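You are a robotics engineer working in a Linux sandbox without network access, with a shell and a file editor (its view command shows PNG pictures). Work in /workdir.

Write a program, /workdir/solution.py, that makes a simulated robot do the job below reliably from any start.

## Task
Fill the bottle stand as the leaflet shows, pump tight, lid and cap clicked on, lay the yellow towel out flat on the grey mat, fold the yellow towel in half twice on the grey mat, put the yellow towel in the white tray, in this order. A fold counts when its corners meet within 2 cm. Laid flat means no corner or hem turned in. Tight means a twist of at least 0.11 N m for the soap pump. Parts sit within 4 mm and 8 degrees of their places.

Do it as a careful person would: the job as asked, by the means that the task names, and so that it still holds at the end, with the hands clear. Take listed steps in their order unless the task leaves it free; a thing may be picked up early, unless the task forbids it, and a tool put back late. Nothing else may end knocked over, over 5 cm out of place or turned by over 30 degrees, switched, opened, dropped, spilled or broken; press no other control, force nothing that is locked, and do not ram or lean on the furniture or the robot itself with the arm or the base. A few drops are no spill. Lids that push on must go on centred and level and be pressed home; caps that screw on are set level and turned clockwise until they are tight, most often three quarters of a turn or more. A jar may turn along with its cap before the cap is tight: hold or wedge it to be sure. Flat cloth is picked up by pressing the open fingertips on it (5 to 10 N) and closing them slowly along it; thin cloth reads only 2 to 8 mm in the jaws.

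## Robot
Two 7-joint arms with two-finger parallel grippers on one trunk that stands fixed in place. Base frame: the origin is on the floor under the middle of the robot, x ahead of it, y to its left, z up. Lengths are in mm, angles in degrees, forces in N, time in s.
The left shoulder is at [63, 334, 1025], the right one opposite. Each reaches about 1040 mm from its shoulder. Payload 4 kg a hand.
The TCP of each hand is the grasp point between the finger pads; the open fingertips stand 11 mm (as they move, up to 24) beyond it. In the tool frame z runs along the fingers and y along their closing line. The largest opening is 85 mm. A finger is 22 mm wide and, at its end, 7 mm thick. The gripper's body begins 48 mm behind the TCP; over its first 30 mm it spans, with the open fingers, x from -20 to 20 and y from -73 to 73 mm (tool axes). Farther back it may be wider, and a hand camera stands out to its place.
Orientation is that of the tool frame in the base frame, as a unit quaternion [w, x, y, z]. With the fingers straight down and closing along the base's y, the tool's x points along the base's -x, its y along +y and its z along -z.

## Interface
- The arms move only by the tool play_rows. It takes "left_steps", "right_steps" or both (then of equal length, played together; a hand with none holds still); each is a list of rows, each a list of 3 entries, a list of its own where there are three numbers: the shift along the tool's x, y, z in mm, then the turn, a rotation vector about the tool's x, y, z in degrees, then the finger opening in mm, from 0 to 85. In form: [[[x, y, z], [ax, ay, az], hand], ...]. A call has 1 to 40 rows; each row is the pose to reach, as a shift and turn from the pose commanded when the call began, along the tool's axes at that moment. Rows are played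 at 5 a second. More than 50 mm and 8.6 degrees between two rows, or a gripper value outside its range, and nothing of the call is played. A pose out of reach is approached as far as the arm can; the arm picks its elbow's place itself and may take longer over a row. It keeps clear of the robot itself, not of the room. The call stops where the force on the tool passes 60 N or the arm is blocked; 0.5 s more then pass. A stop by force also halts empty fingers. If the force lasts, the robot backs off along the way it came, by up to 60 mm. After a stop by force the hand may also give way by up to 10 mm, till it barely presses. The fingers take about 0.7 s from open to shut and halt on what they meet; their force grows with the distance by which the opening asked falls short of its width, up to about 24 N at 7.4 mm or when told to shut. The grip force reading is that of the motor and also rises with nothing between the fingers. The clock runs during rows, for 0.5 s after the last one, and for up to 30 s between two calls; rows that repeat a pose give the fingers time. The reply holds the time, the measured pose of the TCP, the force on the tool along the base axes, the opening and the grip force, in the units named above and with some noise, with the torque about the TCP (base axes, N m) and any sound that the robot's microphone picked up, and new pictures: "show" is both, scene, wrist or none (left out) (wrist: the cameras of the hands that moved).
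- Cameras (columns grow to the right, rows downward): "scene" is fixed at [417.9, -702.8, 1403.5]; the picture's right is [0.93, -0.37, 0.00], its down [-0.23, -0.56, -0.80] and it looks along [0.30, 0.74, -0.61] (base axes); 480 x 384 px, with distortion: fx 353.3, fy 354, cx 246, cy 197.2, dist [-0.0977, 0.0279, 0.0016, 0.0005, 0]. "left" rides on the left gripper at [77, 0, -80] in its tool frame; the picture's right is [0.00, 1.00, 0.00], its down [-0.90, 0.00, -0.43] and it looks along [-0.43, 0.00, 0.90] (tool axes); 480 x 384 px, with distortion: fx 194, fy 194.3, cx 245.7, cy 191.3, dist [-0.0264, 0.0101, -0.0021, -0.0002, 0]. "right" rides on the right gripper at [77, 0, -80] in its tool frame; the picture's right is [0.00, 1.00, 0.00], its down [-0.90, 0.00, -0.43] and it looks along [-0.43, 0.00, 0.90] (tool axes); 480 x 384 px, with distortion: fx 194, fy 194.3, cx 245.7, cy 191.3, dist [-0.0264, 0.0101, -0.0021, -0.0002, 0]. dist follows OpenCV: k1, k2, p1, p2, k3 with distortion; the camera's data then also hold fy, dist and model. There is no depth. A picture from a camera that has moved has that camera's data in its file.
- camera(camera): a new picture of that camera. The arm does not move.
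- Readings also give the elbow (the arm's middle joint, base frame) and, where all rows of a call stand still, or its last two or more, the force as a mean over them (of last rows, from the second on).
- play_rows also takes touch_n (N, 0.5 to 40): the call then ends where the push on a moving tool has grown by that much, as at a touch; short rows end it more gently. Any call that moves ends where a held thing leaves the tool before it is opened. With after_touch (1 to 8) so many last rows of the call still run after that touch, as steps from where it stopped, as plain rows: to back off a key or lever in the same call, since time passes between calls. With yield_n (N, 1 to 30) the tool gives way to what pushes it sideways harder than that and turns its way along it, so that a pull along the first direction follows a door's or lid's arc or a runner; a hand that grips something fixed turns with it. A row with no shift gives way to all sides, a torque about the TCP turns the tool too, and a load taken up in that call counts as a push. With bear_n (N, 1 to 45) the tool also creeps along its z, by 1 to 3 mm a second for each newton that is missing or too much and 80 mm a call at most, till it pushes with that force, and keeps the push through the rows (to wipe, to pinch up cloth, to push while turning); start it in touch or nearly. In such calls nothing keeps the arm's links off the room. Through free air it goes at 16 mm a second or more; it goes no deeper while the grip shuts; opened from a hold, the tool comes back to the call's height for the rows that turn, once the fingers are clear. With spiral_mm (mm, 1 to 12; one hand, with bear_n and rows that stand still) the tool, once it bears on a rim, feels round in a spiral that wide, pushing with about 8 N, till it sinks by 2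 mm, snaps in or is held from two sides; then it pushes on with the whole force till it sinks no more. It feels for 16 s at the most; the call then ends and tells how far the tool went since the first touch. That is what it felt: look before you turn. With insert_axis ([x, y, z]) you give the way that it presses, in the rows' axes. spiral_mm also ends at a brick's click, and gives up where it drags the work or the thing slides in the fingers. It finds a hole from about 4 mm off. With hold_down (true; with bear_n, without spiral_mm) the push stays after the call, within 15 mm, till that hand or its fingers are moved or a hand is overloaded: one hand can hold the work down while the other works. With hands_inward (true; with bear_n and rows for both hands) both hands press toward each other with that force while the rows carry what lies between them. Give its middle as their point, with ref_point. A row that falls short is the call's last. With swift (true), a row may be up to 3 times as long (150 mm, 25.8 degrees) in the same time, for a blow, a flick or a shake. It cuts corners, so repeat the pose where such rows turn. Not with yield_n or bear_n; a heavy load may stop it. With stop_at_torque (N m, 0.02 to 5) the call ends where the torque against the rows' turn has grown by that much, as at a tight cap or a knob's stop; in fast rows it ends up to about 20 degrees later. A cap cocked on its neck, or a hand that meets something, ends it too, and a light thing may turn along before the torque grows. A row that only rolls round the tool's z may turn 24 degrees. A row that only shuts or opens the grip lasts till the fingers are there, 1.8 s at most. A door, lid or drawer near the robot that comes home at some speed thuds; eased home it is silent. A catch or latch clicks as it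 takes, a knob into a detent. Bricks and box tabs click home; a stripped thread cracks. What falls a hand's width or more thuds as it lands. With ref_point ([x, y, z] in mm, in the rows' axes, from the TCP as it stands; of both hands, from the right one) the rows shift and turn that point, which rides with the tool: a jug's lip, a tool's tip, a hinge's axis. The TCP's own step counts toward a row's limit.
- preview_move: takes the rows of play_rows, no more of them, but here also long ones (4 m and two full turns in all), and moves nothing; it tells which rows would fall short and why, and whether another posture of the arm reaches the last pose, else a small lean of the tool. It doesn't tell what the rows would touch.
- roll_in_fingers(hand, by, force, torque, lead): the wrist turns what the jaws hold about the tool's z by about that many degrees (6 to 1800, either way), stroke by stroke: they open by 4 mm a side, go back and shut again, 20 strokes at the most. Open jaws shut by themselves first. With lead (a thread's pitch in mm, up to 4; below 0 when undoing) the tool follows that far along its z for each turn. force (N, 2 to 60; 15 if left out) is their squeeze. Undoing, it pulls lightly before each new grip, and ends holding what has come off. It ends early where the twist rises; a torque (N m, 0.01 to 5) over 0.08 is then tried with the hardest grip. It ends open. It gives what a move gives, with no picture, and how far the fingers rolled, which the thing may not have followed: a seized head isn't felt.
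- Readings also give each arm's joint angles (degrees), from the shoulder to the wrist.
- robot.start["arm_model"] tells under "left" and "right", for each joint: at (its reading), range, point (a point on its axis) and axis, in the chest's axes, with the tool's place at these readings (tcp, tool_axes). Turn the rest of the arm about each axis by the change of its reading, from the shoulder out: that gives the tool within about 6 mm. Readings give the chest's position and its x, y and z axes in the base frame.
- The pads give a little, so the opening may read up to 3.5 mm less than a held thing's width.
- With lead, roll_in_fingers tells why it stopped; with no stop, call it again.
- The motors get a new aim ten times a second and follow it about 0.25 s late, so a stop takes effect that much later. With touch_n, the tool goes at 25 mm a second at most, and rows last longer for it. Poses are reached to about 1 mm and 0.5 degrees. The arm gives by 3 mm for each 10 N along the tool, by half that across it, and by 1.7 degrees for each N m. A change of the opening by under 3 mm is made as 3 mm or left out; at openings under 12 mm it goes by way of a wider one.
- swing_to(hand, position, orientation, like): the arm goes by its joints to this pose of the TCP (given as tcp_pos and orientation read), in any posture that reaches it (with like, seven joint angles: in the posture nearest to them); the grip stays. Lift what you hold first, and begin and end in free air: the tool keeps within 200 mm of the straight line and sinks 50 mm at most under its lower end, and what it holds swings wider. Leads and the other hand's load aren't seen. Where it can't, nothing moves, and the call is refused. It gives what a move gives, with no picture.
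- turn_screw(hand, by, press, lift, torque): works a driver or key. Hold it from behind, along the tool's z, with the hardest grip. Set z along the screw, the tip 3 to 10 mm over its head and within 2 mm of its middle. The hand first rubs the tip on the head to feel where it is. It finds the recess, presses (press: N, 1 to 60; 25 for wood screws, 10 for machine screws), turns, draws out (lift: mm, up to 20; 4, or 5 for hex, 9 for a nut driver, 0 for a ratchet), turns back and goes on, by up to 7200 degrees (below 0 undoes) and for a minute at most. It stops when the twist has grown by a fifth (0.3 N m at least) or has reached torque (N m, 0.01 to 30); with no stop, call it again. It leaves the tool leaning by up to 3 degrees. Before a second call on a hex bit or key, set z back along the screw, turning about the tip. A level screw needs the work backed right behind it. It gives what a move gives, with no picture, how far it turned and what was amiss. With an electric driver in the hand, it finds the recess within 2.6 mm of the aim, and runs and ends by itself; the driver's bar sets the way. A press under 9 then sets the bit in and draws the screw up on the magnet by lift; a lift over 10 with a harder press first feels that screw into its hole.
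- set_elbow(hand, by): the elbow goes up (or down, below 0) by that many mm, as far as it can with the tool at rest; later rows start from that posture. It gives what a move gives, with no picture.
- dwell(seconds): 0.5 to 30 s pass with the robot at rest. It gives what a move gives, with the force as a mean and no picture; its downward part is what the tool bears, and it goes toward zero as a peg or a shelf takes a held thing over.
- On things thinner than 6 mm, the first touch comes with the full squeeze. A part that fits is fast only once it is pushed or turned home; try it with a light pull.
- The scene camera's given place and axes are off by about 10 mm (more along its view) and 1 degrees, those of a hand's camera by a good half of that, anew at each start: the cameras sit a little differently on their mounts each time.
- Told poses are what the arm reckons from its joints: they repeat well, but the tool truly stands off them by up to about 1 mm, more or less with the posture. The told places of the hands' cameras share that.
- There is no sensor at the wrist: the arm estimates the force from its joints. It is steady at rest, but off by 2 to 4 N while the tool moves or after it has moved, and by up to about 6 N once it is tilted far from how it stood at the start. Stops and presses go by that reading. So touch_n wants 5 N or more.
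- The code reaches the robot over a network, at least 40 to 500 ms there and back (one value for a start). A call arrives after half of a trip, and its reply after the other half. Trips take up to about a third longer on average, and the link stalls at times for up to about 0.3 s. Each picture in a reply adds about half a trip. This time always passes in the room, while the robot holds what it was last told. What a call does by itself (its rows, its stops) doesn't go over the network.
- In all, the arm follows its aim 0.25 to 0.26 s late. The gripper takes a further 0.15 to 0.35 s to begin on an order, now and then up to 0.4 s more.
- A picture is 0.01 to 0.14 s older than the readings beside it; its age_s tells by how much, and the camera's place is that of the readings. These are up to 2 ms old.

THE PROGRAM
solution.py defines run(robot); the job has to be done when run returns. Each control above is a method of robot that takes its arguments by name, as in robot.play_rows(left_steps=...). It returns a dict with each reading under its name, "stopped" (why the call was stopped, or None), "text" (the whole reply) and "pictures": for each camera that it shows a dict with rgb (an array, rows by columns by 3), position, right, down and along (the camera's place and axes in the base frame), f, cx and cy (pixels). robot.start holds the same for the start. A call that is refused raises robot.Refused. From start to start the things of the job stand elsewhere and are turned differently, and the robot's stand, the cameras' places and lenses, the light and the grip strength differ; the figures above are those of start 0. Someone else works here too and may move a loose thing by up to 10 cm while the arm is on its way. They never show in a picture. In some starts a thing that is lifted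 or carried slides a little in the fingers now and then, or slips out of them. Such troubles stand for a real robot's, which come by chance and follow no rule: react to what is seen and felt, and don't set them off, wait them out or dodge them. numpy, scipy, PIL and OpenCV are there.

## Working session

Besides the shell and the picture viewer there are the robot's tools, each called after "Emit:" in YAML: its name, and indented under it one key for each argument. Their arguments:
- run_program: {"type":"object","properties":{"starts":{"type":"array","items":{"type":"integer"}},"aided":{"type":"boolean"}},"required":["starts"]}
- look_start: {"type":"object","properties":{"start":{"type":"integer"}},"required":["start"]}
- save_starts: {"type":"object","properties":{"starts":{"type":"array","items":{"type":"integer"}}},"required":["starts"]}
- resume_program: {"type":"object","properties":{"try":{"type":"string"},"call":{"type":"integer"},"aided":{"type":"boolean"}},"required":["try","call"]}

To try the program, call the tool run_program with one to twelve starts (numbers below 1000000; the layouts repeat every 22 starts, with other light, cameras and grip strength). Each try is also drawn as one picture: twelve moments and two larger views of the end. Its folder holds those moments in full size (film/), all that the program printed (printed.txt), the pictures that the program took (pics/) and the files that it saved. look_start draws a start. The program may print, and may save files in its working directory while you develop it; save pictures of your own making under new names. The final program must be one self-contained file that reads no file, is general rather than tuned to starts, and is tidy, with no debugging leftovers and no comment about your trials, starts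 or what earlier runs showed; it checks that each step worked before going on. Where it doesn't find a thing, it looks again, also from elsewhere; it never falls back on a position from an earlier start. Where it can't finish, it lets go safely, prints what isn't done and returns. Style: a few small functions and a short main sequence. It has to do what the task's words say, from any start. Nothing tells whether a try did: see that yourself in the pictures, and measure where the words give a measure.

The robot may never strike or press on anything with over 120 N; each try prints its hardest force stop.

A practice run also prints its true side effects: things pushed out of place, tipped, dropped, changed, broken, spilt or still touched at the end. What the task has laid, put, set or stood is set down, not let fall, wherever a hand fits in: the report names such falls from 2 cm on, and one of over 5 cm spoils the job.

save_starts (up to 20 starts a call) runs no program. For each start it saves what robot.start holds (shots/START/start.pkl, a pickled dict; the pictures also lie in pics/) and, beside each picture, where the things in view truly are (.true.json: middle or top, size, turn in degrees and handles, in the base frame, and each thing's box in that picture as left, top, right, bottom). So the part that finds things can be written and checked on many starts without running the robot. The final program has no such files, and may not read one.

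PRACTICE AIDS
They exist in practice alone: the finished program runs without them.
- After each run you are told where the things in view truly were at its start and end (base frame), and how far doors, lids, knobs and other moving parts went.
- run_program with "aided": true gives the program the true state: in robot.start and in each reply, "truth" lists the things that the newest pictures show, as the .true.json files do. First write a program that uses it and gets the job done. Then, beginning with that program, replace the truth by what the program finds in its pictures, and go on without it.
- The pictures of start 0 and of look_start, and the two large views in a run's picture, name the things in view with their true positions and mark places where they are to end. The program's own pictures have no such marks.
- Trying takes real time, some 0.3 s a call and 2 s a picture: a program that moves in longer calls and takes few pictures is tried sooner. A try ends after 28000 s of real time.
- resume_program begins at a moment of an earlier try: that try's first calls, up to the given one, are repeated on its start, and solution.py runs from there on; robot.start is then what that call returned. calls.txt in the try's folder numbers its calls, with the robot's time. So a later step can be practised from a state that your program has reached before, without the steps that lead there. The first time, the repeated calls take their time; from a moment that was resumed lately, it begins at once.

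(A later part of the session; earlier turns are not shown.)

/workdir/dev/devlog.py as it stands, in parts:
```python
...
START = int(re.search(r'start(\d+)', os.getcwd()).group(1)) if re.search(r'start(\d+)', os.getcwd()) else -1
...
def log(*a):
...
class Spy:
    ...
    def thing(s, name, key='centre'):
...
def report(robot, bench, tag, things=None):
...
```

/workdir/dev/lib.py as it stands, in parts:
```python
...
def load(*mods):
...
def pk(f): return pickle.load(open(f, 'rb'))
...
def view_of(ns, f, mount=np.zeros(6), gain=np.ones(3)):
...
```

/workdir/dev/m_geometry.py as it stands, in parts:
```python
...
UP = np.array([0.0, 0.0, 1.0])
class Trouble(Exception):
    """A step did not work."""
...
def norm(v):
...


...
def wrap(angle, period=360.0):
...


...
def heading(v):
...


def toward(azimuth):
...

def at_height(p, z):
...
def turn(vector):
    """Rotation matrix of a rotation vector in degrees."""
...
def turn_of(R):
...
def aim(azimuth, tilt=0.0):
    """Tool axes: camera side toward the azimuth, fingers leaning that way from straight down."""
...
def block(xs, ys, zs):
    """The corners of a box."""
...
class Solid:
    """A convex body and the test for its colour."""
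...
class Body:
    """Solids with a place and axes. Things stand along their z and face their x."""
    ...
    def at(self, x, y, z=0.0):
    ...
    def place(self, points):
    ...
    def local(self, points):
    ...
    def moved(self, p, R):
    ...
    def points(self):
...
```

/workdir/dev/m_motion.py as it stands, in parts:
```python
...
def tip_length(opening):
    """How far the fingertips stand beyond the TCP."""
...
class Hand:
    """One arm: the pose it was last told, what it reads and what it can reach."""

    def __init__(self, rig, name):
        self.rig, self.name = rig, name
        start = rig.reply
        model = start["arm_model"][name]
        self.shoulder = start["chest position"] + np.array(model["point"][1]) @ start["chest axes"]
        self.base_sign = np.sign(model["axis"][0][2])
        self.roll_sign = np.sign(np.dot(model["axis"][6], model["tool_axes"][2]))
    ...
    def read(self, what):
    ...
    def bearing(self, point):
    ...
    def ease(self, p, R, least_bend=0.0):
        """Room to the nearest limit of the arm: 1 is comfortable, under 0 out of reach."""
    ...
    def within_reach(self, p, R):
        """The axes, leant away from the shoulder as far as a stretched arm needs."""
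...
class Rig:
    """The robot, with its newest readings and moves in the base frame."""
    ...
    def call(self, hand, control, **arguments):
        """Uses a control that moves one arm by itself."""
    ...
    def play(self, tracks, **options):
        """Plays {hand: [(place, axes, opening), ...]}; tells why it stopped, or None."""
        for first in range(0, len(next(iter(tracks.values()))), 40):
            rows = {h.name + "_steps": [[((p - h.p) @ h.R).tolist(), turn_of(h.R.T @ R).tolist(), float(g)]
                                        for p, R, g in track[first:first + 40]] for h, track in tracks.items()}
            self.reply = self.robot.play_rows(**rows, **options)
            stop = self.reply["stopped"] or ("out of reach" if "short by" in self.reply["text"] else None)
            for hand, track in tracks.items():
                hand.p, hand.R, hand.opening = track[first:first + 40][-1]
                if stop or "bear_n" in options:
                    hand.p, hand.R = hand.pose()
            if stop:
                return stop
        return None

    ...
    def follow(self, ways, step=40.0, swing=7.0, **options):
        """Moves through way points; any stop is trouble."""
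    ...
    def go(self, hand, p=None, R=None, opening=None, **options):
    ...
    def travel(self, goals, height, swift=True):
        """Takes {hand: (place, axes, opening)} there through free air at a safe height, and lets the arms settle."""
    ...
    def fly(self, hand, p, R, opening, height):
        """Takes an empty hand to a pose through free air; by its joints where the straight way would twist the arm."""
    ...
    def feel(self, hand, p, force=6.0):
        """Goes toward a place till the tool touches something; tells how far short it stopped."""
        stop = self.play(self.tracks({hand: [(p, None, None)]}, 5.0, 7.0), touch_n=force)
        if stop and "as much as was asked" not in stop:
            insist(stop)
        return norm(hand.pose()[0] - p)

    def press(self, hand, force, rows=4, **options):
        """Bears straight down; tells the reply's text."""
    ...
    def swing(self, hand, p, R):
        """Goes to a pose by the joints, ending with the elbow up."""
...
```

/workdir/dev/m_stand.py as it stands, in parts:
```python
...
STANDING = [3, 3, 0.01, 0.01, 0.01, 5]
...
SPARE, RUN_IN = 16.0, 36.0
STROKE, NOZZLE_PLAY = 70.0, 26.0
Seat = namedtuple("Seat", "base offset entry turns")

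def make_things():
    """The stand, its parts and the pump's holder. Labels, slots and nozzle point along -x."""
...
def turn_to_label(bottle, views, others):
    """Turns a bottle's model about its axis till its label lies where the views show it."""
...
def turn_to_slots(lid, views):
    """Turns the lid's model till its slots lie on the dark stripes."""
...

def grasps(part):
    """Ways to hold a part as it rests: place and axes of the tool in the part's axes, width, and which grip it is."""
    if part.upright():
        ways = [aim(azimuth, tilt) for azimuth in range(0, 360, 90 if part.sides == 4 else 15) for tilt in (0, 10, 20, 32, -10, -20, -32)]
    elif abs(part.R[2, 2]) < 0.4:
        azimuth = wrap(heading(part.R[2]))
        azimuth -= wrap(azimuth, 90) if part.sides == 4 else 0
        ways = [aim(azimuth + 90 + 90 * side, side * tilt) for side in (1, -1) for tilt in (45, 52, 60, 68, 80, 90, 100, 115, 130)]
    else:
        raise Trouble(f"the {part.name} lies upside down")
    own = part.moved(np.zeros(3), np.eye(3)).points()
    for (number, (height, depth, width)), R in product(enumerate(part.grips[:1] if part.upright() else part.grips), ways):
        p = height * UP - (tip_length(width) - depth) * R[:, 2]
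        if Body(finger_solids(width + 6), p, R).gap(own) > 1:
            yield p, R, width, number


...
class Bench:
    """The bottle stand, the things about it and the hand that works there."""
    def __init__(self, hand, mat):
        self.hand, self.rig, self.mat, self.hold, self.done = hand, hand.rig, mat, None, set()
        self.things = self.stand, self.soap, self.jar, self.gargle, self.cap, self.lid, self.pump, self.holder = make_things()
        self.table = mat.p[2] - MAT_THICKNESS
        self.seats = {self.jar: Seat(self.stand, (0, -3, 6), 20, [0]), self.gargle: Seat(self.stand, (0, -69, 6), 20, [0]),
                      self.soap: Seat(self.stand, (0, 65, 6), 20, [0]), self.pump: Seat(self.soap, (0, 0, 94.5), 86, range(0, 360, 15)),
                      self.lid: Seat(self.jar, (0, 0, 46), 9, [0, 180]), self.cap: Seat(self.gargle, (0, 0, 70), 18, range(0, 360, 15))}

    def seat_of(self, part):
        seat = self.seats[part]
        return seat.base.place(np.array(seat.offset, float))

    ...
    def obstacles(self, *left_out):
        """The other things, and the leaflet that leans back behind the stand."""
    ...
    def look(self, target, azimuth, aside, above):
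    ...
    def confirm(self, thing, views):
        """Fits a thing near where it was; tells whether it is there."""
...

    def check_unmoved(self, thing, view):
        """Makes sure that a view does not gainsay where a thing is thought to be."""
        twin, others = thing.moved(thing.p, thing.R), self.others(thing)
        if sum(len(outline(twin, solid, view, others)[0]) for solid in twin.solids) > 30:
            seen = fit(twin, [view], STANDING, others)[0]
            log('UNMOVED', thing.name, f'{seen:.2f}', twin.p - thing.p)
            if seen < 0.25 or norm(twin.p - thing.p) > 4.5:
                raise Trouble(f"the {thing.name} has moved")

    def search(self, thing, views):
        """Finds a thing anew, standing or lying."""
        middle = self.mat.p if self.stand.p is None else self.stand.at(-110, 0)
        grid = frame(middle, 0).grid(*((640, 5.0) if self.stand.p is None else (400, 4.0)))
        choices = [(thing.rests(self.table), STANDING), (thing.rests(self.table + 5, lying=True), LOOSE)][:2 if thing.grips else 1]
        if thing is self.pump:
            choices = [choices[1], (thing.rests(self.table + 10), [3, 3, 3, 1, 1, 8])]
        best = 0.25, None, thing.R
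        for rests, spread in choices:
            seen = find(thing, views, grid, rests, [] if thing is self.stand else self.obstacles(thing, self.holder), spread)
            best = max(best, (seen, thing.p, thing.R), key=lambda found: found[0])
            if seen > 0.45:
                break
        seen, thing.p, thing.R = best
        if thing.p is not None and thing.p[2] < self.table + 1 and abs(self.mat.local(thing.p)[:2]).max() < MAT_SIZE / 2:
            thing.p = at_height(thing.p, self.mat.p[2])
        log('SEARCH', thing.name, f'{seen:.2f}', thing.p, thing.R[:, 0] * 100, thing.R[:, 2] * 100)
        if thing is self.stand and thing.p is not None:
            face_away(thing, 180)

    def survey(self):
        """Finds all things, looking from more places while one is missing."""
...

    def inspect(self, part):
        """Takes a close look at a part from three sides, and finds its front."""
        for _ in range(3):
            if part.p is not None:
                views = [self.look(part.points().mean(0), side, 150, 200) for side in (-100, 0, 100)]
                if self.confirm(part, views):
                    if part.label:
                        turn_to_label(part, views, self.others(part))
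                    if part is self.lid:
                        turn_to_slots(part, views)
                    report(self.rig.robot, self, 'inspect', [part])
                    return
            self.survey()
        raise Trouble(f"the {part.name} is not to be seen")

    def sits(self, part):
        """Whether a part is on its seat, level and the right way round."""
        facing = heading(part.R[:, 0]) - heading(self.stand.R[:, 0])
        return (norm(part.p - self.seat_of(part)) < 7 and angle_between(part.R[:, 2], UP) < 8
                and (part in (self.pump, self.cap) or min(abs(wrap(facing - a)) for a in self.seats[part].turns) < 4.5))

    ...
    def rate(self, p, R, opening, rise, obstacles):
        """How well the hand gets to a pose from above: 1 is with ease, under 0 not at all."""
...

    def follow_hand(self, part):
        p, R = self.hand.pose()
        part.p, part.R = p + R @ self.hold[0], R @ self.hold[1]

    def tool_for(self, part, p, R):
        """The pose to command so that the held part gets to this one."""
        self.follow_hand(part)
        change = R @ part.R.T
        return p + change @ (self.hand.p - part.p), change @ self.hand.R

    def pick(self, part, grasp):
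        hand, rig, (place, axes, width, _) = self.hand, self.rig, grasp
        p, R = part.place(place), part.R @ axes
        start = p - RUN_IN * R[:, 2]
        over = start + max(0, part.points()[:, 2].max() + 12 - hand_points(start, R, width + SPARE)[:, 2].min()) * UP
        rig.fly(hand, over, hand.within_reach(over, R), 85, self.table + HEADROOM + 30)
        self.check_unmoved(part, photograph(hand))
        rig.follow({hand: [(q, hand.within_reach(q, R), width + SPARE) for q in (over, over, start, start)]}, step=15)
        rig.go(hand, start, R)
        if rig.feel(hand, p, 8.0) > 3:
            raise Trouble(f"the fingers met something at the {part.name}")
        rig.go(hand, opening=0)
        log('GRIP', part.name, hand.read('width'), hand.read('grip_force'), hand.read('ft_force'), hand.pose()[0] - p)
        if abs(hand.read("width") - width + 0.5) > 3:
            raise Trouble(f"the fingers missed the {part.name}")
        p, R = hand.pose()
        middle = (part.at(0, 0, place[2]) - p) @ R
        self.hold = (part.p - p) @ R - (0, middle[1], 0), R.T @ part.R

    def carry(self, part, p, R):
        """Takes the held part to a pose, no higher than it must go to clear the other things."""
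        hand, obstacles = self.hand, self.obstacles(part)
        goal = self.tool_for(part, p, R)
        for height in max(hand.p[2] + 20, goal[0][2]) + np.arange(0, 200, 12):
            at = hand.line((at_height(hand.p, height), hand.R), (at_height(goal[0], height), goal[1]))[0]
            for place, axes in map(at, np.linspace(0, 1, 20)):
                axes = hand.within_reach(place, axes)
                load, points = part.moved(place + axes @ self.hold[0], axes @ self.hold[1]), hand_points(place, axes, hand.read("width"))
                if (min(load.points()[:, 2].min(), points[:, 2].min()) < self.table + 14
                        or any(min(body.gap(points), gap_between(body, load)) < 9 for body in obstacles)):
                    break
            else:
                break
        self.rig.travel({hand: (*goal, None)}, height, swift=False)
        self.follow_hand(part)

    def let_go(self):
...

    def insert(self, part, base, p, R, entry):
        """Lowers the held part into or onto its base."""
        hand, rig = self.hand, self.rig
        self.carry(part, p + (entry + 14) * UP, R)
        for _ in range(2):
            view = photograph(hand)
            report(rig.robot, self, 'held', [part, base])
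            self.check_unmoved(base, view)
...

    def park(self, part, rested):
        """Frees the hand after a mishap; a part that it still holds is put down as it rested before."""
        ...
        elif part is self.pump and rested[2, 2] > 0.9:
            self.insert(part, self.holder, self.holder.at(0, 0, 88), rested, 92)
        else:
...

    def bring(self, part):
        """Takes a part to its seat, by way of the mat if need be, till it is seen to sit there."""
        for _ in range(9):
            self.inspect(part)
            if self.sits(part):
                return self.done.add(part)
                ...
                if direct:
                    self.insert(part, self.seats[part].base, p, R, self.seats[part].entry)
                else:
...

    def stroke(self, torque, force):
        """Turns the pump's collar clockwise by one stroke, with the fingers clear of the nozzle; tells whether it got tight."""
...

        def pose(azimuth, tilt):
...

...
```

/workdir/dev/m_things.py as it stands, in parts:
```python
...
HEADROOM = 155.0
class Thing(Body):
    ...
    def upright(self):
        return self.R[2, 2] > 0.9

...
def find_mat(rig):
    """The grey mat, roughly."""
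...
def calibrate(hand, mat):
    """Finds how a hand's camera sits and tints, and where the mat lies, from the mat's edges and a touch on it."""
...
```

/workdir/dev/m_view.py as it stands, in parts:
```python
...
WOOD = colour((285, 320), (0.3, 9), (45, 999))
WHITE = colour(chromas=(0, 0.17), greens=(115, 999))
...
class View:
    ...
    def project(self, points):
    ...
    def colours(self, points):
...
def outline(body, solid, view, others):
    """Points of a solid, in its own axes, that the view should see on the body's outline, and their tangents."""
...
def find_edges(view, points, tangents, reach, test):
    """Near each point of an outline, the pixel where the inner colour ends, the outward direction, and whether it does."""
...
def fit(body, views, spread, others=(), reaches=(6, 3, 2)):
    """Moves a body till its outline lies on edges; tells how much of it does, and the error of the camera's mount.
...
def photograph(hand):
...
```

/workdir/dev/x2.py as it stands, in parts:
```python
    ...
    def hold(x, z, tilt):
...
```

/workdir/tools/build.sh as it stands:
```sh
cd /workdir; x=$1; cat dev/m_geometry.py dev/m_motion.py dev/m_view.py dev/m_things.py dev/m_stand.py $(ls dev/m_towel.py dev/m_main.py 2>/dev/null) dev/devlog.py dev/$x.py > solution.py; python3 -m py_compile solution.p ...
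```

```bash
cd /workdir; cat > dev/x9.py <<'E'

def run(robot):
    robot = Spy(robot); rig = robot.rig = Rig(robot)
    try: job(robot, rig)
    except Exception: log(traceback.format_exc())

def job(robot, rig):
    h = rig.left; rig.swing(h, *h.rest)
    P = np.array([620., 200, 744 + tip_length(0)]); R = aim(-10)
    def rel(dz, n=3, g=0, **kw):
        rig.reply = robot.play_rows(left_steps=[[[0, 0, -dz * (k + 1) / n], [0, 0, 0], g] for k in range(n)], **kw); return h.pose()[0][2] - P[2]
    def down():
        h.p, h.R = h.pose(); rig.travel({h: (P + 12 * UP, R, 0)}, 780); rig.feel(h, P - 10 * UP); return h.pose()[0][2] - P[2]
    rig.fly(h, P + 40 * UP, R, 0, 900)
    if START == 13:
        log('A touch', down(), 'up30', rel(30))
        log('B touch', down(), 'press20', rel(0, 6, bear_n=20), h.read('ft_force'), 'up30', rel(30))
        log('C touch', down(), 'press20', rel(0, 6, bear_n=20), 'still', rel(0, 4), h.read('ft_force'), 'up30', rel(30))
        log('D touch', down(), 'press20', rel(0, 6, bear_n=20), 'press20', rel(0, 6, bear_n=20), 'up30', rel(30))
        log('E touch', down(), 'press20', rel(0, 6, bear_n=20)); rig.reply = robot.dwell(seconds=1); log(h.read('ft_force'), 'up30', rel(30))
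        log('F touch', down(), 'press20', rel(0, 6, bear_n=20), 'open', rel(0, 1, 16), h.read('ft_force'), 'up30', rel(30, 3, 16))
        log('G touch', down(), 'press8', rel(0, 4, bear_n=8), 'up30', rel(30))
        log('H touch', down(), 'up6', rel(6), 'press8', rel(0, 4, bear_n=8), 'up30', rel(30))
        log(rig.reply['text'])
    else:
        C = np.array([760., 478, 866]); b = h.bearing(C)
        for tilt in (6, 16):
            rig.fly(h, C + 120 * UP, h.within_reach(C + 120 * UP, aim(b + 60, tilt)), 85, 990)
            C2 = np.array([720., 470, 960]) if tilt == 6 else np.array([740., 470, 950])
            rig.go(h, C2, aim(b + 60, tilt))
            for rep in range(2):
                out = []
                for a in [*range(55, -50, -15), *range(-20, 61, 40)]:
                    rig.go(h, C2, aim(b + a, tilt), swing=3.0); out.append(f"{a}:{h.read('torque')[2]:.2f}")
                log('TQ', tilt, *out)
            for thr in (0.03, 0.06, 0.1, 0.15):
                rig.go(h, C2, aim(b + 60, tilt)); 
                stop = rig.play({h: [(C2, aim(b + a, tilt), 85) for a in range(57, -60, -3)]}, stop_at_torque=thr); log('THR back', tilt, thr, stop and stop[:18])
                rig.go(h, C2, aim(b + 70, tilt)); rig.go(h, C2, aim(b + 60, tilt), swing=3.0)
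                stop = rig.play({h: [(C2, aim(b + a, tilt), 85) for a in range(57, -60, -3)]}, stop_at_torque=thr); log('THR fore', tilt, thr, stop and stop[:18])
E
sh tools/build.sh x9
```

```text
1160 solution.py
```

Emit:
run_program:
  starts: [13,4]

```text
start 13: the program ran to its end; ended at 69 s after 38 calls; force stops 0; side effects: none; picture: runs/017_start13/film.png
truly, at the start (base frame, mm): soap bottle middle [733.0, 566.0, 791.0], turned 163.0 degrees; freshener jar middle [637.0, 527.0, 767.0], turned -73.0 degrees; gargle bottle middle [529.0, 321.0, 784.0], turned -83.0 degrees; soap pump middle [633.0, 380.0, 752.0], turned 160.0 degrees; vented lid middle [535.0, 403.0, 749.0], turned -63.0 degrees; dosing cap middle [544.0, 491.0, 752.0], turned -68.0 degrees; yellow towel middle [917.0, -174.0, 758.0], its own corners [[895.0, -190.0, 743.0], [928.0, -275.0, 745.0], [980.0, -52.0, 745.0], [783.0, -84.0, 747.0]], 37% lying open; grey mat top [715.0, 90.0, 744.0], turned -90.0 degrees; white tray top [634.0, -249.0, 744.0], turned -87.0 degrees; white tray middle [634.0, -249.0, 752.0], turned -87.0 degrees; pump holder middle [672.0, 355.0, 791.0], turned -96.0 degrees
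truly, at the end (base frame, mm): soap bottle middle [733.0, 566.0, 791.0], turned 163.0 degrees; freshener jar middle [637.0, 527.0, 767.0], turned -73.0 degrees; gargle bottle middle [529.0, 321.0, 784.0], turned -83.0 degrees; soap pump middle [633.0, 380.0, 752.0], turned 160.0 degrees; vented lid middle [535.0, 403.0, 749.0], turned -63.0 degrees; dosing cap middle [544.0, 491.0, 752.0], turned -68.0 degrees; yellow towel middle [917.0, -174.0, 758.0], its own corners [[895.0, -190.0, 743.0], [928.0, -275.0, 745.0], [980.0, -52.0, 745.0], [783.0, -84.0, 747.0]], 37% lying open; grey mat top [715.0, 90.0, 744.0], turned -90.0 degrees; white tray top [634.0, -249.0, 744.0], turned -87.0 degrees; pump holder middle [672.0, 355.0, 791.0], turned -96.0 degrees; bottle stand middle [760.0, 413.0, 753.0], turned -90.0 degrees; white tray middle [634.0, -249.0, 752.0], turned -87.0 degrees

start 4: the program ran to its end; ended at 230 s after 86 calls; force stops 0; side effects: none; picture: runs/017_start4/film.png
truly, at the start (base frame, mm): soap bottle middle [671.0, 495.0, 791.0], turned -91.0 degrees; freshener jar middle [604.0, 317.0, 767.0], turned -155.0 degrees; gargle bottle middle [563.0, 510.0, 784.0], turned -87.0 degrees; soap pump middle [624.0, 412.0, 811.0], turned -113.0 degrees; vented lid middle [624.0, 610.0, 749.0], turned 159.0 degrees; dosing cap middle [547.0, 620.0, 752.0], turned -35.0 degrees; yellow towel middle [877.0, -195.0, 760.0], its own corners [[849.0, -217.0, 743.0], [896.0, -289.0, 743.0], [902.0, -82.0, 748.0], [736.0, -127.0, 771.0]], 35% lying open; grey mat top [715.0, 90.0, 744.0], turned -90.0 degrees; white tray top [641.0, -256.0, 744.0], turned -90.0 degrees; pump holder middle [632.0, 409.0, 791.0], turned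 -113.0 degrees; white tray middle [641.0, -256.0, 752.0], turned -90.0 degrees; bottle stand middle [760.0, 413.0, 753.0], turned -90.0 degrees
truly, at the end (base frame, mm): soap bottle middle [671.0, 495.0, 791.0], turned -91.0 degrees; freshener jar middle [604.0, 317.0, 767.0], turned -155.0 degrees; gargle bottle middle [563.0, 510.0, 784.0], turned -87.0 degrees; soap pump middle [624.0, 412.0, 811.0], turned -113.0 degrees; vented lid middle [624.0, 610.0, 749.0], turned 159.0 degrees; dosing cap middle [547.0, 620.0, 752.0], turned -35.0 degrees; yellow towel middle [877.0, -195.0, 760.0], its own corners [[849.0, -217.0, 743.0], [896.0, -289.0, 743.0], [902.0, -82.0, 748.0], [736.0, -127.0, 771.0]], 35% lying open; grey mat top [715.0, 90.0, 744.0], turned -90.0 degrees; white tray top [641.0, -256.0, 744.0], turned -90.0 degrees; bottle stand middle [760.0, 413.0, 753.0], turned -90.0 degrees; pump holder middle [632.0, 409.0, 791.0], turned -113.0 degrees; leaflet middle [1052.0, 373.0, 873.0], turned -92.0 degrees; white tray middle [641.0, -256.0, 752.0], turned -90.0 degrees
```

```bash
cd /workdir; grep -hv '^#' runs/017_start13/log.txt runs/017_start4/log.txt | cut -c1-250
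```

```text
A touch -0.28 up30 29.82
B touch -0.08 press20 -0.18 [-7.   2.4 20.5] up30 17.92
C touch 0.12 press20 0.02 still 0.02 [-6.1  3.4 21.2] up30 18.52
D touch -0.18 press20 -0.28 press20 -0.28 up30 18.12
E touch 0.02 press20 -0.18
[-7.4  1.9 20.9] up30 19.32
F touch 0.02 press20 -0.08 open 0.42 [ 1.5 -1.5  3.7] up30 19.92
G touch -0.08 press8 -0.18 up30 26.02
H touch -0.18 up6 5.52 press8 -0.08 up30 25.82
time_s: 68.8
left_tcp_pos: [620.3, 199.8, 794.1]
left_orientation: [0.001, 0.996, -0.087, 0.001]
left_ft_force: [-1.7, 0.3, -1.1]
left_torque: [0.02, 0.13, -0.1]
left_width: 0.0
left_grip_force: 18.3
left_joint angles: [9.6, 50.7, -6.2, 76.6, 5.9, 52.9, -7.1]
left_elbow: [381.0, 281.0, 1292.0]
right_tcp_pos: [526.4, -134.8, 1014.3]
right_orientation: [0.0, 0.0, 1.0, 0.0]
right_ft_force: [2.3, 2.8, -1.0]
right_torque: [-0.45, 0.31, 0.05]
right_width: 85.3
right_grip_force: 0.0
right_joint angles: [1.8, 32.9, -36.9, 73.9, 19.4, 79.3, 142.2]
right_elbow: [286.1, -329.1, 1379.9]
left joints allow a turn about the tool's z of: [220.0, -210.0]
chest position: [0.1, -0.1, 1024.8]
chest axes: [[1.0, 0.0, 0.0], [0.0, 1.0, 0.0], [0.0, 0.0, 1.0]]
TQ 6 55:0.07 40:0.05 25:0.06 10:0.24 -5:0.03 -20:0.00 -35:0.12 -20:0.11 20:0.19 60:0.14
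TQ 6 55:0.11 40:0.09 25:0.28 10:-0.06 -5:0.05 -20:0.07 -35:0.03 -20:0.01 20:0.07 60:0.20
THR back 6 0.03 stopped in row 11 
THR fore 6 0.03 stopped in row 3 (
THR back 6 0.06 None
THR fore 6 0.06 stopped in row 6 (
THR back 6 0.1 stopped in row 2 (
THR fore 6 0.1 stopped in row 3 (
THR back 6 0.15 stopped in row 19 
THR fore 6 0.15 None
TQ 16 55:0.06 40:0.12 25:0.11 10:0.21 -5:0.16 -20:0.00 -35:0.22 -20:0.16 20:0.06 60:0.21
TQ 16 55:-0.03 40:0.08 25:0.12 10:0.10 -5:0.08 -20:-0.03 -35:0.08 -20:0.39 20:0.11 60:0.07
THR back 16 0.03 stopped in row 2 (
THR fore 16 0.03 stopped in row 2 (
THR back 16 0.06 stopped in row 23 
THR fore 16 0.06 stopped in row 2 (
THR back 16 0.1 None
THR fore 16 0.1 stopped in row 4 (
THR back 16 0.15 None
THR fore 16 0.15 stopped in row 4 (
```

```bash
cd /workdir; cat > /tmp/e1.py <<'E'
import sys; sys.path.insert(0,'/workdir/dev')
from lib import *
ns=load('geometry','motion','view','things','stand'); ns['log']=lambda *a: None; globals().update(ns)
np.set_printoptions(precision=2,suppress=True)
for run in ('016_start13','016_start0','016_start4','016_start2','016_start5','016_start18'):
    fs=sorted(glob.glob(f'runs/{run}/v/*.pkl'))[5:11]; ds=[pk(f) for f in fs]; T={}
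    for d in ds:
        for t in d['truth']: T.setdefault(t['name'],{}).update(t)
    views=[view_of(ns,f,d['mount'],d['gain']) for f,d in zip(fs,ds)]
    th=make_things(); oth=[]
    for t in th:
        if t.name=='soap pump': continue
        k=T[t.name]; t.R=turn((k['yaw']+90)*UP); t.p=at_height(k['centre'],740); oth.append(t)
    st=th[0]; p0,R0=st.p,st.R; fit(st,views,STANDING,oth[1:]); P=[];G=[];
    # joint: shift, half sizes, height, bottom
    def model(v):
        s=Solid(block((-v[3],v[3]),(-v[4],v[4]),(v[6],v[5])),WOOD); return s
    E=[]
    for w in views:
        pts,tg=outline(st,st.solids[0],w,oth[1:])
        if len(pts): E.append((w,pts,*find_edges(w,st.place(pts),tg@st.R.T,2,WOOD)))
    def res(v):
        b=Body([],st.p+(v[0],v[1],0),turn(v[2]*UP)@st.R); out=[]
        for w,pts,px,o,g in E:
            q=pts[g]*(v[3]/35.8,v[4]/101,1); q[:,2]=v[6]+q[:,2]/26*(v[5]-v[6])
            out.append(((w.project(b.place(q))-px[g])*o[g]).sum(1))
        return np.concatenate(out+[(v-x0)/5])
    x0=np.array([0,0,0,35.8,101,26,0.]); v=least_squares(res,x0,loss='cauchy',f_scale=0.4).x
    ref=[]
    for t in oth[1:]:
        if t.name in('dosing cap','vented lid','pump holder'): q=t.p; fit(t,views,STANDING,[o for o in oth if o is not t]); ref.append(t.p-q)
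    print(run,'fit',(st.p-p0)[:2],'free',v,'ref',np.mean(ref,0)[:2])
E
python3 /tmp/e1.py
```

```text
016_start13 fit [2.39 2.  ] free [  1.02  -0.31  -0.17  33.62 100.63  27.75  -6.54] ref [1.26 2.02]
016_start0 fit [2.2  1.07] free [ -0.85  -0.13   0.04  35.01 100.25  27.86   0.94] ref [1.2  1.19]
016_start4 fit [ 0.68 -1.17] free [ -0.25   0.07  -0.01  35.39 100.4   26.75   0.24] ref [ 0.82 -0.98]
016_start2 fit [0.73 0.1 ] free [ -0.82   0.13  -0.01  36.02 100.88  27.08   4.1 ] ref [0.23 0.22]
016_start5 fit [ 0.99 -1.24] free [ -0.69   0.15  -0.01  36.24 101.23  26.33   3.22] ref [ 0.43 -0.88]
016_start18 fit [ 2.39 -0.26] free [  0.47  -0.33   0.06  36.46 101.5   24.23   1.3 ] ref [ 1.77 -0.77]
```

```bash
cd /workdir
python3 - <<'E'
def sub(f, a, b):
    s=open(f).read(); assert s.count(a)==1, (f,a,s.count(a)); open(f,'w').write(s.replace(a,b))
def between(f,a,b,new):
    s=open(f).read(); i=s.index(a); j=s.index(b,i) if b else len(s); open(f,'w').write(s[:i]+new+s[j:])
M,V,T,S=('dev/m_%s.py'%k for k in ('motion','view','things','stand'))
sub(M,'''                hand.p, hand.R, hand.opening = track[first:first + 40][-1]
                if stop or "bear_n" in options:
                    hand.p, hand.R = hand.pose()
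''','''                hand.p, hand.R, hand.opening = *hand.pose(), track[first:first + 40][-1][2]
''')
sub(M,'"""One arm: the pose it was last told, what it reads and what it can reach."""','"""One arm: where its tool is, what it reads and what it can reach."""')
sub(M,'return norm(hand.pose()[0] - p)','return norm(hand.p - p)')
sub(S,'STROKE, NOZZLE_PLAY = 70.0, 26.0','STROKE, NOZZLE_PLAY = 70.0, 40.0\nHOPS = [0 * UP] + [radius * toward(a + 15 * radius) for radius in (2, 4) for a in range(0, 360, 60)]')
sub(S,'"base offset entry turns"','"base offset entry slack turns"')
between(S,'        self.seats = {','    def seat_of','''        self.seats = {self.jar: Seat(self.stand, (0, -2.5, 6), 20, 8, [0]),
                      self.gargle: Seat(self.stand, (0, -69, 6), 20, 8, [0]),
                      self.soap: Seat(self.stand, (0, 65, 6), 20, 8, [0]),
                      self.pump: Seat(self.soap, (0, 0, 94.5), 86, 14, range(0, 360, 15)),
                      self.lid: Seat(self.jar, (0, 0, 47), 8, 2.5, [0, 180]),
                      self.cap: Seat(self.gargle, (0, 0, 68), 20, 4, range(0, 360, 15))}

''')
sub(S,'''def grasps(part):''','''def turn_to_nozzle(pump, views):
    """Turns the upright pump's model till its nozzle lies where the views show it."""
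    out, aside = np.meshgrid(np.linspace(18, 31, 6), (-9, 0, 9))
    lines = np.stack([-out, aside, 41.5 - 0.19 * out], -1)
    turns = [pump.R @ turn(azimuth * UP) for azimuth in range(0, 360, 3)]
    pump.R = max(turns, key=lambda R: sum(WHITE(view.colours(pump.p + lines @ R.T)).mean(1) @ [-1, 3, -1] for view in views))


def grasps(part):''')
between(S,'    if part.upright():\n        ways','    own = part.moved','''    if part.upright():
        ways = [aim(azimuth, tilt) for azimuth in range(0, 360, 90 if part.sides == 4 else 15) for tilt in (0, 10, 20, 32, -10, -20, -32)]
    else:
        azimuth = wrap(heading(part.R[2]))
        azimuth -= wrap(azimuth, 90) if part.sides == 4 else 0
        ways = [aim(azimuth + 90 + 90 * side, side * tilt) for side in (1, -1) for tilt in (0, 15, 30, 45, 52, 60, 68, 80, 90, 100, 115, 130)]
''')
sub(T,'return self.R[2, 2] > 0.9','return self.R[2, 2] > 0.99')
between(S,'    def check_unmoved','    def search','''    def check_unmoved(self, thing, view):
        """Makes sure that a view does not gainsay where a thing is thought to be; tells where it shows it."""
        twin, others = thing.moved(thing.p, thing.R), self.others(thing)
        if sum(len(outline(twin, solid, view, others)[0]) for solid in twin.solids) < 30:
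            return thing
        seen = fit(twin, [view], STANDING, others)[0]
        log('UNMOVED', thing.name, f'{seen:.2f}', twin.p - thing.p)
        if seen < 0.25 or norm(twin.p - thing.p) > 4.5:
            raise Trouble(f"the {thing.name} has moved")
        return twin if seen > 0.6 else thing

''')
between(S,'    def inspect','    def sits','''    def inspect(self, thing):
        """Takes a close look at a thing from three sides and finds its front; near its seat, sees to its base too."""
        for _ in range(3):
            if thing.p is not None:
                views = [self.look(thing.points().mean(0), side, 150, 200) for side in (-100, 0, 100)]
                near = thing in self.seats and norm(thing.p - self.seat_of(thing)) < 15
                if self.confirm(thing, views) and (not near or self.confirm(self.seats[thing].base, views)):
                    if thing.label:
                        turn_to_label(thing, views, self.others(thing))
                    elif thing is self.lid:
                        turn_to_slots(thing, views)
                    elif thing is self.pump and thing.upright():
                        turn_to_nozzle(thing, views)
                    report(self.rig.robot, self, 'inspect', [thing])
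                    return
            self.survey()
        raise Trouble(f"the {thing.name} is not to be seen")

''')
between(S,'    def follow_hand','    def pick','''    def follow_hand(self, part):
        part.p, part.R = self.hand.p + self.hand.R @ self.hold[0], self.hand.R @ self.hold[1]

    def tool_for(self, p, R):
        """The pose of the tool that has the held part at this one."""
        axes = R @ self.hold[1].T
        return p - axes @ self.hold[0], axes

''')
s=open(S).read().replace('self.tool_for(part, ','self.tool_for(').replace("        p, R = hand.pose()\n        middle","        p, R = hand.p, hand.R\n        middle"); open(S,'w').write(s)
between(S,'    def insert','    def park','''    def sight_slide(self, part):
        """Sees how far the part has slid in the fingers; gives the view."""
        self.follow_hand(part)
        view, twin = photograph(self.hand), part.moved(part.p, part.R)
        seen = fit(twin, [view], [0.01, 0.01, 6, 0.01, 0.01, 0.01], self.others(part), (14, 6, 3))[0]
        log('SLIDE', part.name, f'{seen:.2f}', twin.p - part.p); report(self.rig.robot, self, 'held', [part])
        if seen > 0.15:
            part.p, self.hold = twin.p, ((twin.p - self.hand.p) @ self.hand.R, self.hold[1])
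        return view

    def insert(self, part, seat, R):
        """Lowers the held part into or onto its base, hopping about where it meets the rim."""
        hand, rig, base, offset = self.hand, self.rig, seat.base, np.array(seat.offset, float)
        self.carry(part, base.place(offset) + (seat.entry + 14) * UP, R)
        base.p = self.check_unmoved(base, self.sight_slide(part)).p
        p, height = base.place(offset), seat.entry + 9
        for hop in HOPS:
            rig.follow({hand: [(at_height(hand.p, hand.p[2] + 3 * bool(hop.any())), None, None),
                               (*self.tool_for(p + hop + height * UP, R), None)]}, step=10)
            rig.go(hand, *self.tool_for(p + hop + (height - 1) * UP, R))
            rig.feel(hand, hand.p - (height + 8) * UP)
            self.follow_hand(part)
            log('INSERT', part.name, part.p - p, turn_of(part.R @ R.T), hand.read('ft_force'))
            if part.p[2] > p[2] + 2:
                rig.press(hand, 8)
                self.follow_hand(part)
                log('PRESS', part.name, part.p - p, hand.read('ft_force'))
            if part.p[2] > p[2] + seat.slack and not hop.any():
                self.sight_slide(part)
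            if part.p[2] < p[2] + seat.slack:
                part.p, part.R = at_height(part.p, p[2]), R
                return self.let_go()
            height = part.p[2] - p[2] + 9
        rig.go(hand, *self.tool_for(at_height(part.p, p[2] + seat.entry + 14), R), step=10)
        raise Trouble(f"the {part.name} does not go home")

''')
sub(S,'self.insert(part, self.holder, self.holder.at(0, 0, 88), rested, 92)','self.insert(part, Seat(self.holder, (0, 0, 88), 92, 14, []), rested)')
sub(S,'self.insert(part, self.seats[part].base, p, R, self.seats[part].entry)','self.insert(part, self.seats[part], R)')
sub(S,'''        for _ in range(9):
            self.inspect(part)
''','''        self.inspect(self.seats[part].base)
        for _ in range(9):
            self.inspect(part)
''')
between(S,'    def stroke',None,'''    def click(self, part):
        """Presses a lid or cap home with the shut fingers."""
        hand, rig = self.hand, self.rig
        top = part.at(0, 0, part.local(part.points())[:, 2].max())
        poses = [(top - tip_length(0) * R[:, 2], R) for R in (aim(azimuth, tilt) for azimuth in range(0, 360, 15) for tilt in (0, 5, 10, 20))]
        p, R = max(poses, key=lambda pose: self.rate(*pose, 0, 30, self.obstacles(part, self.seats[part].base)))
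        rig.fly(hand, p + 20 * UP, hand.within_reach(p + 20 * UP, R), 0, self.table + HEADROOM + 30)
        rig.go(hand, p + 8 * UP, R)
        rig.feel(hand, p - 8 * UP)
        log('TOP', part.name, (hand.p + tip_length(0) * hand.R[:, 2])[2] - self.table - 6, hand.read('ft_force'), R[:, 2])
        for force in (10, 16, 24, 32):
            rig.press(hand, force, 6)
            log('TOP', force, (hand.p + tip_length(0) * hand.R[:, 2])[2] - self.table - 6, hand.read('ft_force'))
        rig.go(hand, hand.p + 45 * UP, step=10)
        self.let_go()

    def stroke(self, torque, force):
        """Turns the pump's collar clockwise by one stroke, with the fingers clear of the nozzle; tells whether it got tight."""
        hand, rig, pump = self.hand, self.rig, self.pump
        bearing, (height, depth, width) = hand.bearing(pump.p), pump.grips[0]

        def pose(azimuth, tilt):
            R = aim(bearing + azimuth, tilt)
            return self.soap.at(0, 0, 92 + height) - (tip_length(width) - depth) * R[:, 2], R

        tilt = max(range(0, 36, 3), key=lambda t: min(0.15, *(hand.ease(*pose(a, t)) for a in (-STROKE, 0, STROKE))))
        first = min(STROKE, STROKE + 2 * NOZZLE_PLAY - (STROKE + NOZZLE_PLAY + bearing - heading(pump.R[:, 0])) % 180)
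        p, R = pose(first, tilt)
        if norm(hand.p - p) > 45:
            rig.fly(hand, p + 50 * UP, hand.within_reach(p + 50 * UP, R), 85, self.table + HEADROOM + 30)
            rig.follow({hand: [(q, hand.within_reach(q, R), None) for q in np.linspace(p + 40 * UP, p, 4)]})
        else:
            rig.follow({hand: [(q + 6 * UP, axes, 85) for q, axes in (pose(a, tilt) for a in np.linspace(wrap(heading(hand.R[:, 0]) - bearing), first, 8))]})
        rig.go(hand, p, R)
        photograph(hand); report(rig.robot, self, 'stroke', [pump, self.stand])
        rig.go(hand, opening=0)
        log('STROKE', tilt, first, 'nozzle', wrap(heading(pump.R[:, 0])), hand.read('width'), hand.read('ft_force'), hand.p - p)
        start = hand.R
        stop = rig.play({hand: [(*pose(a, tilt), 0) for a in [first] * 3 + list(np.arange(first - 2, -STROKE, -4.0))]}, bear_n=force,
                        insert_axis=(-UP @ hand.R).tolist(), stop_at_torque=torque)
        log('TURNED', turn_of(hand.R @ start.T)[2], bool(stop), hand.read('ft_force'), hand.read('torque').tolist(), hand.p - p)
        if stop:
            before, t0 = hand.R, hand.read('torque') @ hand.R[:, 2]
            stop = rig.play({hand: [(hand.p, hand.R @ turn(a * UP), 0) for a in np.arange(1, 21, 1.5)]}, stop_at_torque=0.15)
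            log('ROLL', turn_of(hand.R @ before.T)[2], bool(stop), t0, hand.read('torque') @ hand.R[:, 2], hand.read('ft_force'))
        pump.R = turn(turn_of(hand.R @ start.T)[2] * UP) @ pump.R
        rig.go(hand, opening=85)
        return stop
''')
E
cat > dev/x8.py <<'E'

def run(robot):
    robot = Spy(robot); rig = robot.rig = Rig(robot)
    try: job(robot, rig)
    except Exception: log(traceback.format_exc())

def job(robot, rig):
    for h in rig.hands: rig.swing(h, *h.rest)
    mat = find_mat(rig)
    hand = min(rig.hands, key=lambda h: norm(h.shoulder - mat.at(0, 320)))
    views = calibrate(hand, mat); log('MAT', mat.p, heading(mat.R[:, 0]), hand.mount.round(2).tolist(), hand.gain.round(2).tolist())
    B = Bench(hand, mat)
    B.search(B.stand, views)
    B.survey()
    for part in (B.jar, B.gargle, B.soap, B.pump): B.bring(part)
    try:
        stops = 0
        for k in range(14):
            if B.stroke(0.3, 8): stops += 1
            if stops == 2: break
        if START % 2:
            rig.go(hand, opening=0); rig.press(hand, 20)
            for k in range(8):
                rig.play({hand: [(hand.p, hand.R @ turn(a * UP), 0) for a in (1, 2)]}); log('OVER', hand.read('torque') @ hand.R[:, 2], hand.read('ft_force'))
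            photograph(hand); report(robot, B, 'over', [B.pump, B.soap, B.stand])
    except Trouble as e: log('TROUBLE', e)
    B.let_go(); B.inspect(B.pump)
    for part in (B.lid, B.cap):
        B.bring(part); B.click(part)
    B.inspect(part)
E
sh tools/build.sh x8
```

```text
1191 solution.py
```

Emit:
run_program:
  starts: [4,2,5,21,6,9]
  aided: true

```text
start 4: the program ran to its end; ended at 758 s after 308 calls; force stops 0; side effects: none; picture: runs/018_start4/film.png
truly, at the start (base frame, mm): soap bottle middle [671.0, 495.0, 791.0], turned -91.0 degrees; freshener jar middle [604.0, 317.0, 767.0], turned -155.0 degrees; gargle bottle middle [563.0, 510.0, 784.0], turned -87.0 degrees; soap pump middle [624.0, 412.0, 811.0], turned -113.0 degrees; vented lid middle [624.0, 610.0, 749.0], turned 159.0 degrees; dosing cap middle [547.0, 620.0, 752.0], turned -35.0 degrees; yellow towel middle [877.0, -195.0, 760.0], its own corners [[849.0, -217.0, 743.0], [896.0, -289.0, 743.0], [902.0, -82.0, 748.0], [736.0, -127.0, 771.0]], 35% lying open; grey mat top [715.0, 90.0, 744.0], turned -90.0 degrees; white tray top [641.0, -256.0, 744.0], turned -90.0 degrees; pump holder middle [632.0, 409.0, 791.0], turned -113.0 degrees; white tray middle [641.0, -256.0, 752.0], turned -90.0 degrees; bottle stand middle [760.0, 413.0, 753.0], turned -90.0 degrees
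truly, at the end (base frame, mm): soap bottle middle [761.0, 478.0, 797.0], turned -91.0 degrees; freshener jar middle [761.0, 410.0, 773.0], turned -91.0 degrees; gargle bottle middle [760.0, 343.0, 790.0], turned -91.0 degrees; soap pump middle [768.0, 472.0, 818.0], turned 50.0 degrees; vented lid middle [761.0, 410.0, 802.0], turned -91.0 degrees; dosing cap middle [547.0, 620.0, 752.0], turned -35.0 degrees; yellow towel middle [877.0, -195.0, 760.0], its own corners [[849.0, -217.0, 743.0], [896.0, -289.0, 743.0], [902.0, -82.0, 748.0], [736.0, -127.0, 771.0]], 35% lying open; grey mat top [715.0, 90.0, 744.0], turned -90.0 degrees; white tray top [641.0, -256.0, 744.0], turned -90.0 degrees; pump holder middle [632.0, 409.0, 791.0], turned -113.0 degrees; bottle stand middle [760.0, 413.0, 753.0], turned -91.0 degrees; white tray middle [641.0, -256.0, 752.0], turned -90.0 degrees

start 2: the program ran to its end; ended at 334 s after 173 calls; force stops 0; side effects: ws soap on the floor; picture: runs/018_start2/film.png
truly, at the start (base frame, mm): soap bottle middle [693.0, 617.0, 791.0], turned 82.0 degrees; freshener jar middle [666.0, 503.0, 767.0], turned 101.0 degrees; gargle bottle middle [634.0, 327.0, 784.0], turned 13.0 degrees; soap pump middle [638.0, 427.0, 759.0], turned -29.0 degrees; vented lid middle [546.0, 441.0, 749.0], turned -177.0 degrees; dosing cap middle [566.0, 360.0, 752.0], turned 143.0 degrees; yellow towel middle [877.0, -195.0, 760.0], its own corners [[849.0, -217.0, 743.0], [896.0, -289.0, 743.0], [902.0, -82.0, 748.0], [740.0, -127.0, 774.0]], 35% lying open; grey mat top [715.0, 90.0, 744.0], turned -90.0 degrees; white tray top [645.0, -245.0, 744.0], turned -90.0 degrees; white tray middle [645.0, -245.0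, 752.0], turned -90.0 degrees; pump holder middle [670.0, 428.0, 791.0], turned -78.0 degrees; bottle stand middle [760.0, 413.0, 753.0], turned -90.0 degrees
truly, at the end (base frame, mm): soap bottle middle [451.0, 387.0, 26.0], turned -28.0 degrees; freshener jar middle [760.0, 410.0, 773.0], turned -90.0 degrees; gargle bottle middle [760.0, 345.0, 790.0], turned -91.0 degrees; soap pump middle [638.0, 427.0, 759.0], turned -29.0 degrees; vented lid middle [546.0, 441.0, 749.0], turned -177.0 degrees; dosing cap middle [566.0, 360.0, 752.0], turned 143.0 degrees; yellow towel middle [877.0, -195.0, 760.0], its own corners [[849.0, -217.0, 743.0], [896.0, -289.0, 743.0], [902.0, -82.0, 748.0], [740.0, -127.0, 774.0]], 35% lying open; grey mat top [715.0, 90.0, 744.0], turned -90.0 degrees; white tray top [645.0, -245.0, 744.0], turned -90.0 degrees; pump holder middle [670.0, 428.0, 791.0], turned -78.0 degrees; bottle stand middle [760.0, 413.0, 753.0], turned -90.0 degrees; leaflet middle [1010.0, 446.0, 873.0], turned -86.0 degrees; white tray middle [645.0, -245.0, 752.0], turned -90.0 degrees
Trying again: a move stopped: stopped in row 6 (left hand): the held thing left the tool; the commanded pose is now the measured one.

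start 5: the program ran to its end; ended at 586 s after 251 calls; force stops 0; side effects: none; picture: runs/018_start5/film.png
truly, at the start (base frame, mm): soap bottle middle [637.0, 380.0, 791.0], turned 61.0 degrees; freshener jar middle [591.0, 291.0, 767.0], turned -81.0 degrees; gargle bottle middle [621.0, 130.0, 784.0], turned -76.0 degrees; soap pump middle [508.0, 372.0, 752.0], turned 103.0 degrees; vented lid middle [541.0, 189.0, 749.0], turned -83.0 degrees; dosing cap middle [539.0, 113.0, 752.0], turned -142.0 degrees; yellow towel middle [944.0, -442.0, 759.0], its own corners [[912.0, -443.0, 743.0], [939.0, -536.0, 743.0], [1068.0, -354.0, 744.0], [847.0, -320.0, 744.0]], 39% lying open; grey mat top [715.0, -110.0, 744.0], turned -90.0 degrees; white tray top [626.0, -435.0, 744.0], turned -91.0 degrees; pump holder middle [655.0, 210.0, 791.0], turned -90.0 degrees; white tray middle [626.0, -435.0, 752.0], turned -91.0 degrees; bottle stand middle [760.0, 213.0, 753.0], turned -90.0 degrees
truly, at the end (base frame, mm): soap bottle middle [772.0, 294.0, 797.0], turned -103.0 degrees; freshener jar middle [759.0, 228.0, 773.0], turned -97.0 degrees; gargle bottle middle [743.0, 163.0, 790.0], turned -104.0 degrees; soap pump middle [768.0, 302.0, 818.0], turned -151.0 degrees; vented lid middle [541.0, 189.0, 749.0], turned -83.0 degrees; dosing cap middle [539.0, 113.0, 752.0], turned -142.0 degrees; yellow towel middle [944.0, -442.0, 759.0], its own corners [[912.0, -443.0, 743.0], [939.0, -536.0, 743.0], [1068.0, -354.0, 744.0], [847.0, -320.0, 744.0]], 39% lying open; grey mat top [715.0, -110.0, 744.0], turned -90.0 degrees; white tray top [626.0, -435.0, 744.0], turned -91.0 degrees; white tray middle [626.0, -435.0, 752.0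], turned -91.0 degrees; bottle stand middle [759.0, 231.0, 753.0], turned -103.0 degrees; pump holder middle [655.0, 210.0, 791.0], turned -90.0 degrees

start 21: the program ran to its end; ended at 42 s after 15 calls; force stops 0; side effects: none; picture: runs/018_start21/film.png
truly, at the start (base frame, mm): soap bottle middle [703.0, -115.0, 791.0], turned 159.0 degrees; freshener jar middle [627.0, -170.0, 767.0], turned -114.0 degrees; gargle bottle middle [905.0, -186.0, 784.0], turned -131.0 degrees; soap pump middle [739.0, -181.0, 752.0], turned 41.0 degrees; vented lid middle [635.0, -296.0, 749.0], turned -168.0 degrees; dosing cap middle [577.0, -244.0, 752.0], turned 150.0 degrees; yellow towel middle [436.0, -889.0, 759.0], its own corners [[386.0, -865.0, 743.0], [368.0, -952.0, 743.0], [582.0, -913.0, 745.0], [446.0, -743.0, 743.0]], 36% lying open; grey mat top [499.0, -513.0, 744.0], turned -135.0 degrees; white tray top [197.0, -708.0, 744.0], turned -137.0 degrees
truly, at the end (base frame, mm): soap bottle middle [703.0, -115.0, 791.0], turned 159.0 degrees; freshener jar middle [627.0, -170.0, 767.0], turned -114.0 degrees; gargle bottle middle [905.0, -186.0, 784.0], turned -131.0 degrees; soap pump middle [739.0, -181.0, 752.0], turned 41.0 degrees; vented lid middle [635.0, -296.0, 749.0], turned -168.0 degrees; dosing cap middle [577.0, -244.0, 752.0], turned 150.0 degrees; yellow towel middle [436.0, -889.0, 759.0], its own corners [[386.0, -865.0, 743.0], [368.0, -952.0, 743.0], [582.0, -913.0, 745.0], [446.0, -743.0, 743.0]], 36% lying open; grey mat top [499.0, -513.0, 744.0], turned -135.0 degrees; white tray top [197.0, -708.0, 744.0], turned -137.0 degrees; white tray middle [197.0, -708.0, 752.0], turned -137.0 degrees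; pump holder middle [694.0, -234.0, 791.0], turned -131.0 degrees; bottle stand middle [759.0, -316.0, 753.0], turned -135.0 degrees; leaflet middle [834.0, -634.0, 873.0], turned -127.0 degrees

start 6: the program ran to its end; ended at 658 s after 324 calls; force stops 0; side effects: none; picture: runs/018_start6/film.png
truly, at the start (base frame, mm): soap bottle middle [681.0, 462.0, 791.0], turned -5.0 degrees; freshener jar middle [702.0, 629.0, 767.0], turned 99.0 degrees; gargle bottle middle [670.0, 343.0, 784.0], turned -67.0 degrees; soap pump middle [582.0, 332.0, 811.0], turned -96.0 degrees; vented lid middle [554.0, 425.0, 749.0], turned 46.0 degrees; dosing cap middle [538.0, 529.0, 752.0], turned -80.0 degrees; yellow towel middle [945.0, -211.0, 761.0], its own corners [[906.0, -226.0, 743.0], [973.0, -305.0, 743.0], [1001.0, -77.0, 743.0], [830.0, -128.0, 743.0]], 33% lying open; grey mat top [715.0, 90.0, 744.0], turned -90.0 degrees; white tray top [632.0, -256.0, 744.0], turned -95.0 degrees; white tray middle [632.0, -256.0, 752.0], turned -95.0 degrees
truly, at the end (base frame, mm): soap bottle middle [760.0, 478.0, 797.0], turned -90.0 degrees; freshener jar middle [760.0, 410.0, 773.0], turned -88.0 degrees; gargle bottle middle [760.0, 344.0, 790.0], turned -90.0 degrees; soap pump middle [769.0, 481.0, 818.0], turned 106.0 degrees; vented lid middle [760.0, 410.0, 802.0], turned -90.0 degrees; dosing cap middle [538.0, 529.0, 752.0], turned -80.0 degrees; yellow towel middle [945.0, -211.0, 761.0], its own corners [[906.0, -226.0, 743.0], [973.0, -305.0, 743.0], [1001.0, -77.0, 743.0], [830.0, -128.0, 743.0]], 33% lying open; grey mat top [715.0, 90.0, 744.0], turned -90.0 degrees; white tray top [632.0, -256.0, 744.0], turned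 -95.0 degrees; pump holder middle [591.0, 331.0, 791.0], turned -96.0 degrees; bottle stand middle [760.0, 413.0, 753.0], turned -90.0 degrees; white tray middle [632.0, -256.0, 752.0], turned -95.0 degrees
Trying again: the soap bottle has moved.

start 9: the program ran to its end; ended at 635 s after 313 calls; force stops 0; side effects: none; picture: runs/018_start9/film.png
truly, at the start (base frame, mm): soap bottle middle [655.0, 498.0, 791.0], turned -90.0 degrees; freshener jar middle [554.0, 430.0, 767.0], turned -86.0 degrees; gargle bottle middle [674.0, 326.0, 784.0], turned -90.0 degrees; soap pump middle [702.0, 574.0, 752.0], turned 179.0 degrees; vented lid middle [553.0, 353.0, 749.0], turned 106.0 degrees; dosing cap middle [592.0, 547.0, 752.0], turned -88.0 degrees; yellow towel middle [931.0, -183.0, 759.0], its own corners [[890.0, -199.0, 743.0], [958.0, -278.0, 743.0], [970.0, -43.0, 744.0], [800.0, -101.0, 747.0]], 37% lying open; grey mat top [715.0, 90.0, 744.0], turned -90.0 degrees; white tray top [641.0, -293.0, 744.0], turned -92.0 degrees; pump holder middle [655.0, 410.0, 791.0], turned -90.0 degrees; white tray middle [641.0, -293.0, 752.0], turned -92.0 degrees; bottle stand middle [760.0, 413.0, 753.0], turned -90.0 degrees
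truly, at the end (base frame, mm): soap bottle middle [762.0, 478.0, 797.0], turned -92.0 degrees; freshener jar middle [762.0, 411.0, 773.0], turned -91.0 degrees; gargle bottle middle [761.0, 344.0, 790.0], turned -89.0 degrees; soap pump middle [771.0, 481.0, 818.0], turned 108.0 degrees; vented lid middle [762.0, 411.0, 802.0], turned -90.0 degrees; dosing cap middle [592.0, 547.0, 752.0], turned -88.0 degrees; yellow towel middle [931.0, -183.0, 759.0], its own corners [[890.0, -199.0, 743.0], [958.0, -278.0, 743.0], [970.0, -43.0, 744.0], [800.0, -101.0, 747.0]], 37% lying open; grey mat top [715.0, 90.0, 744.0], turned -90.0 degrees; white tray top [641.0, -293.0, 744.0], turned -92.0 degrees; pump holder middle [655.0, 410.0, 791.0], turned -90.0 degrees; bottle stand middle [761.0, 413.0, 753.0], turned -91.0 degrees; white tray middle [641.0, -293.0, 752.0], turned -92.0 degrees
```

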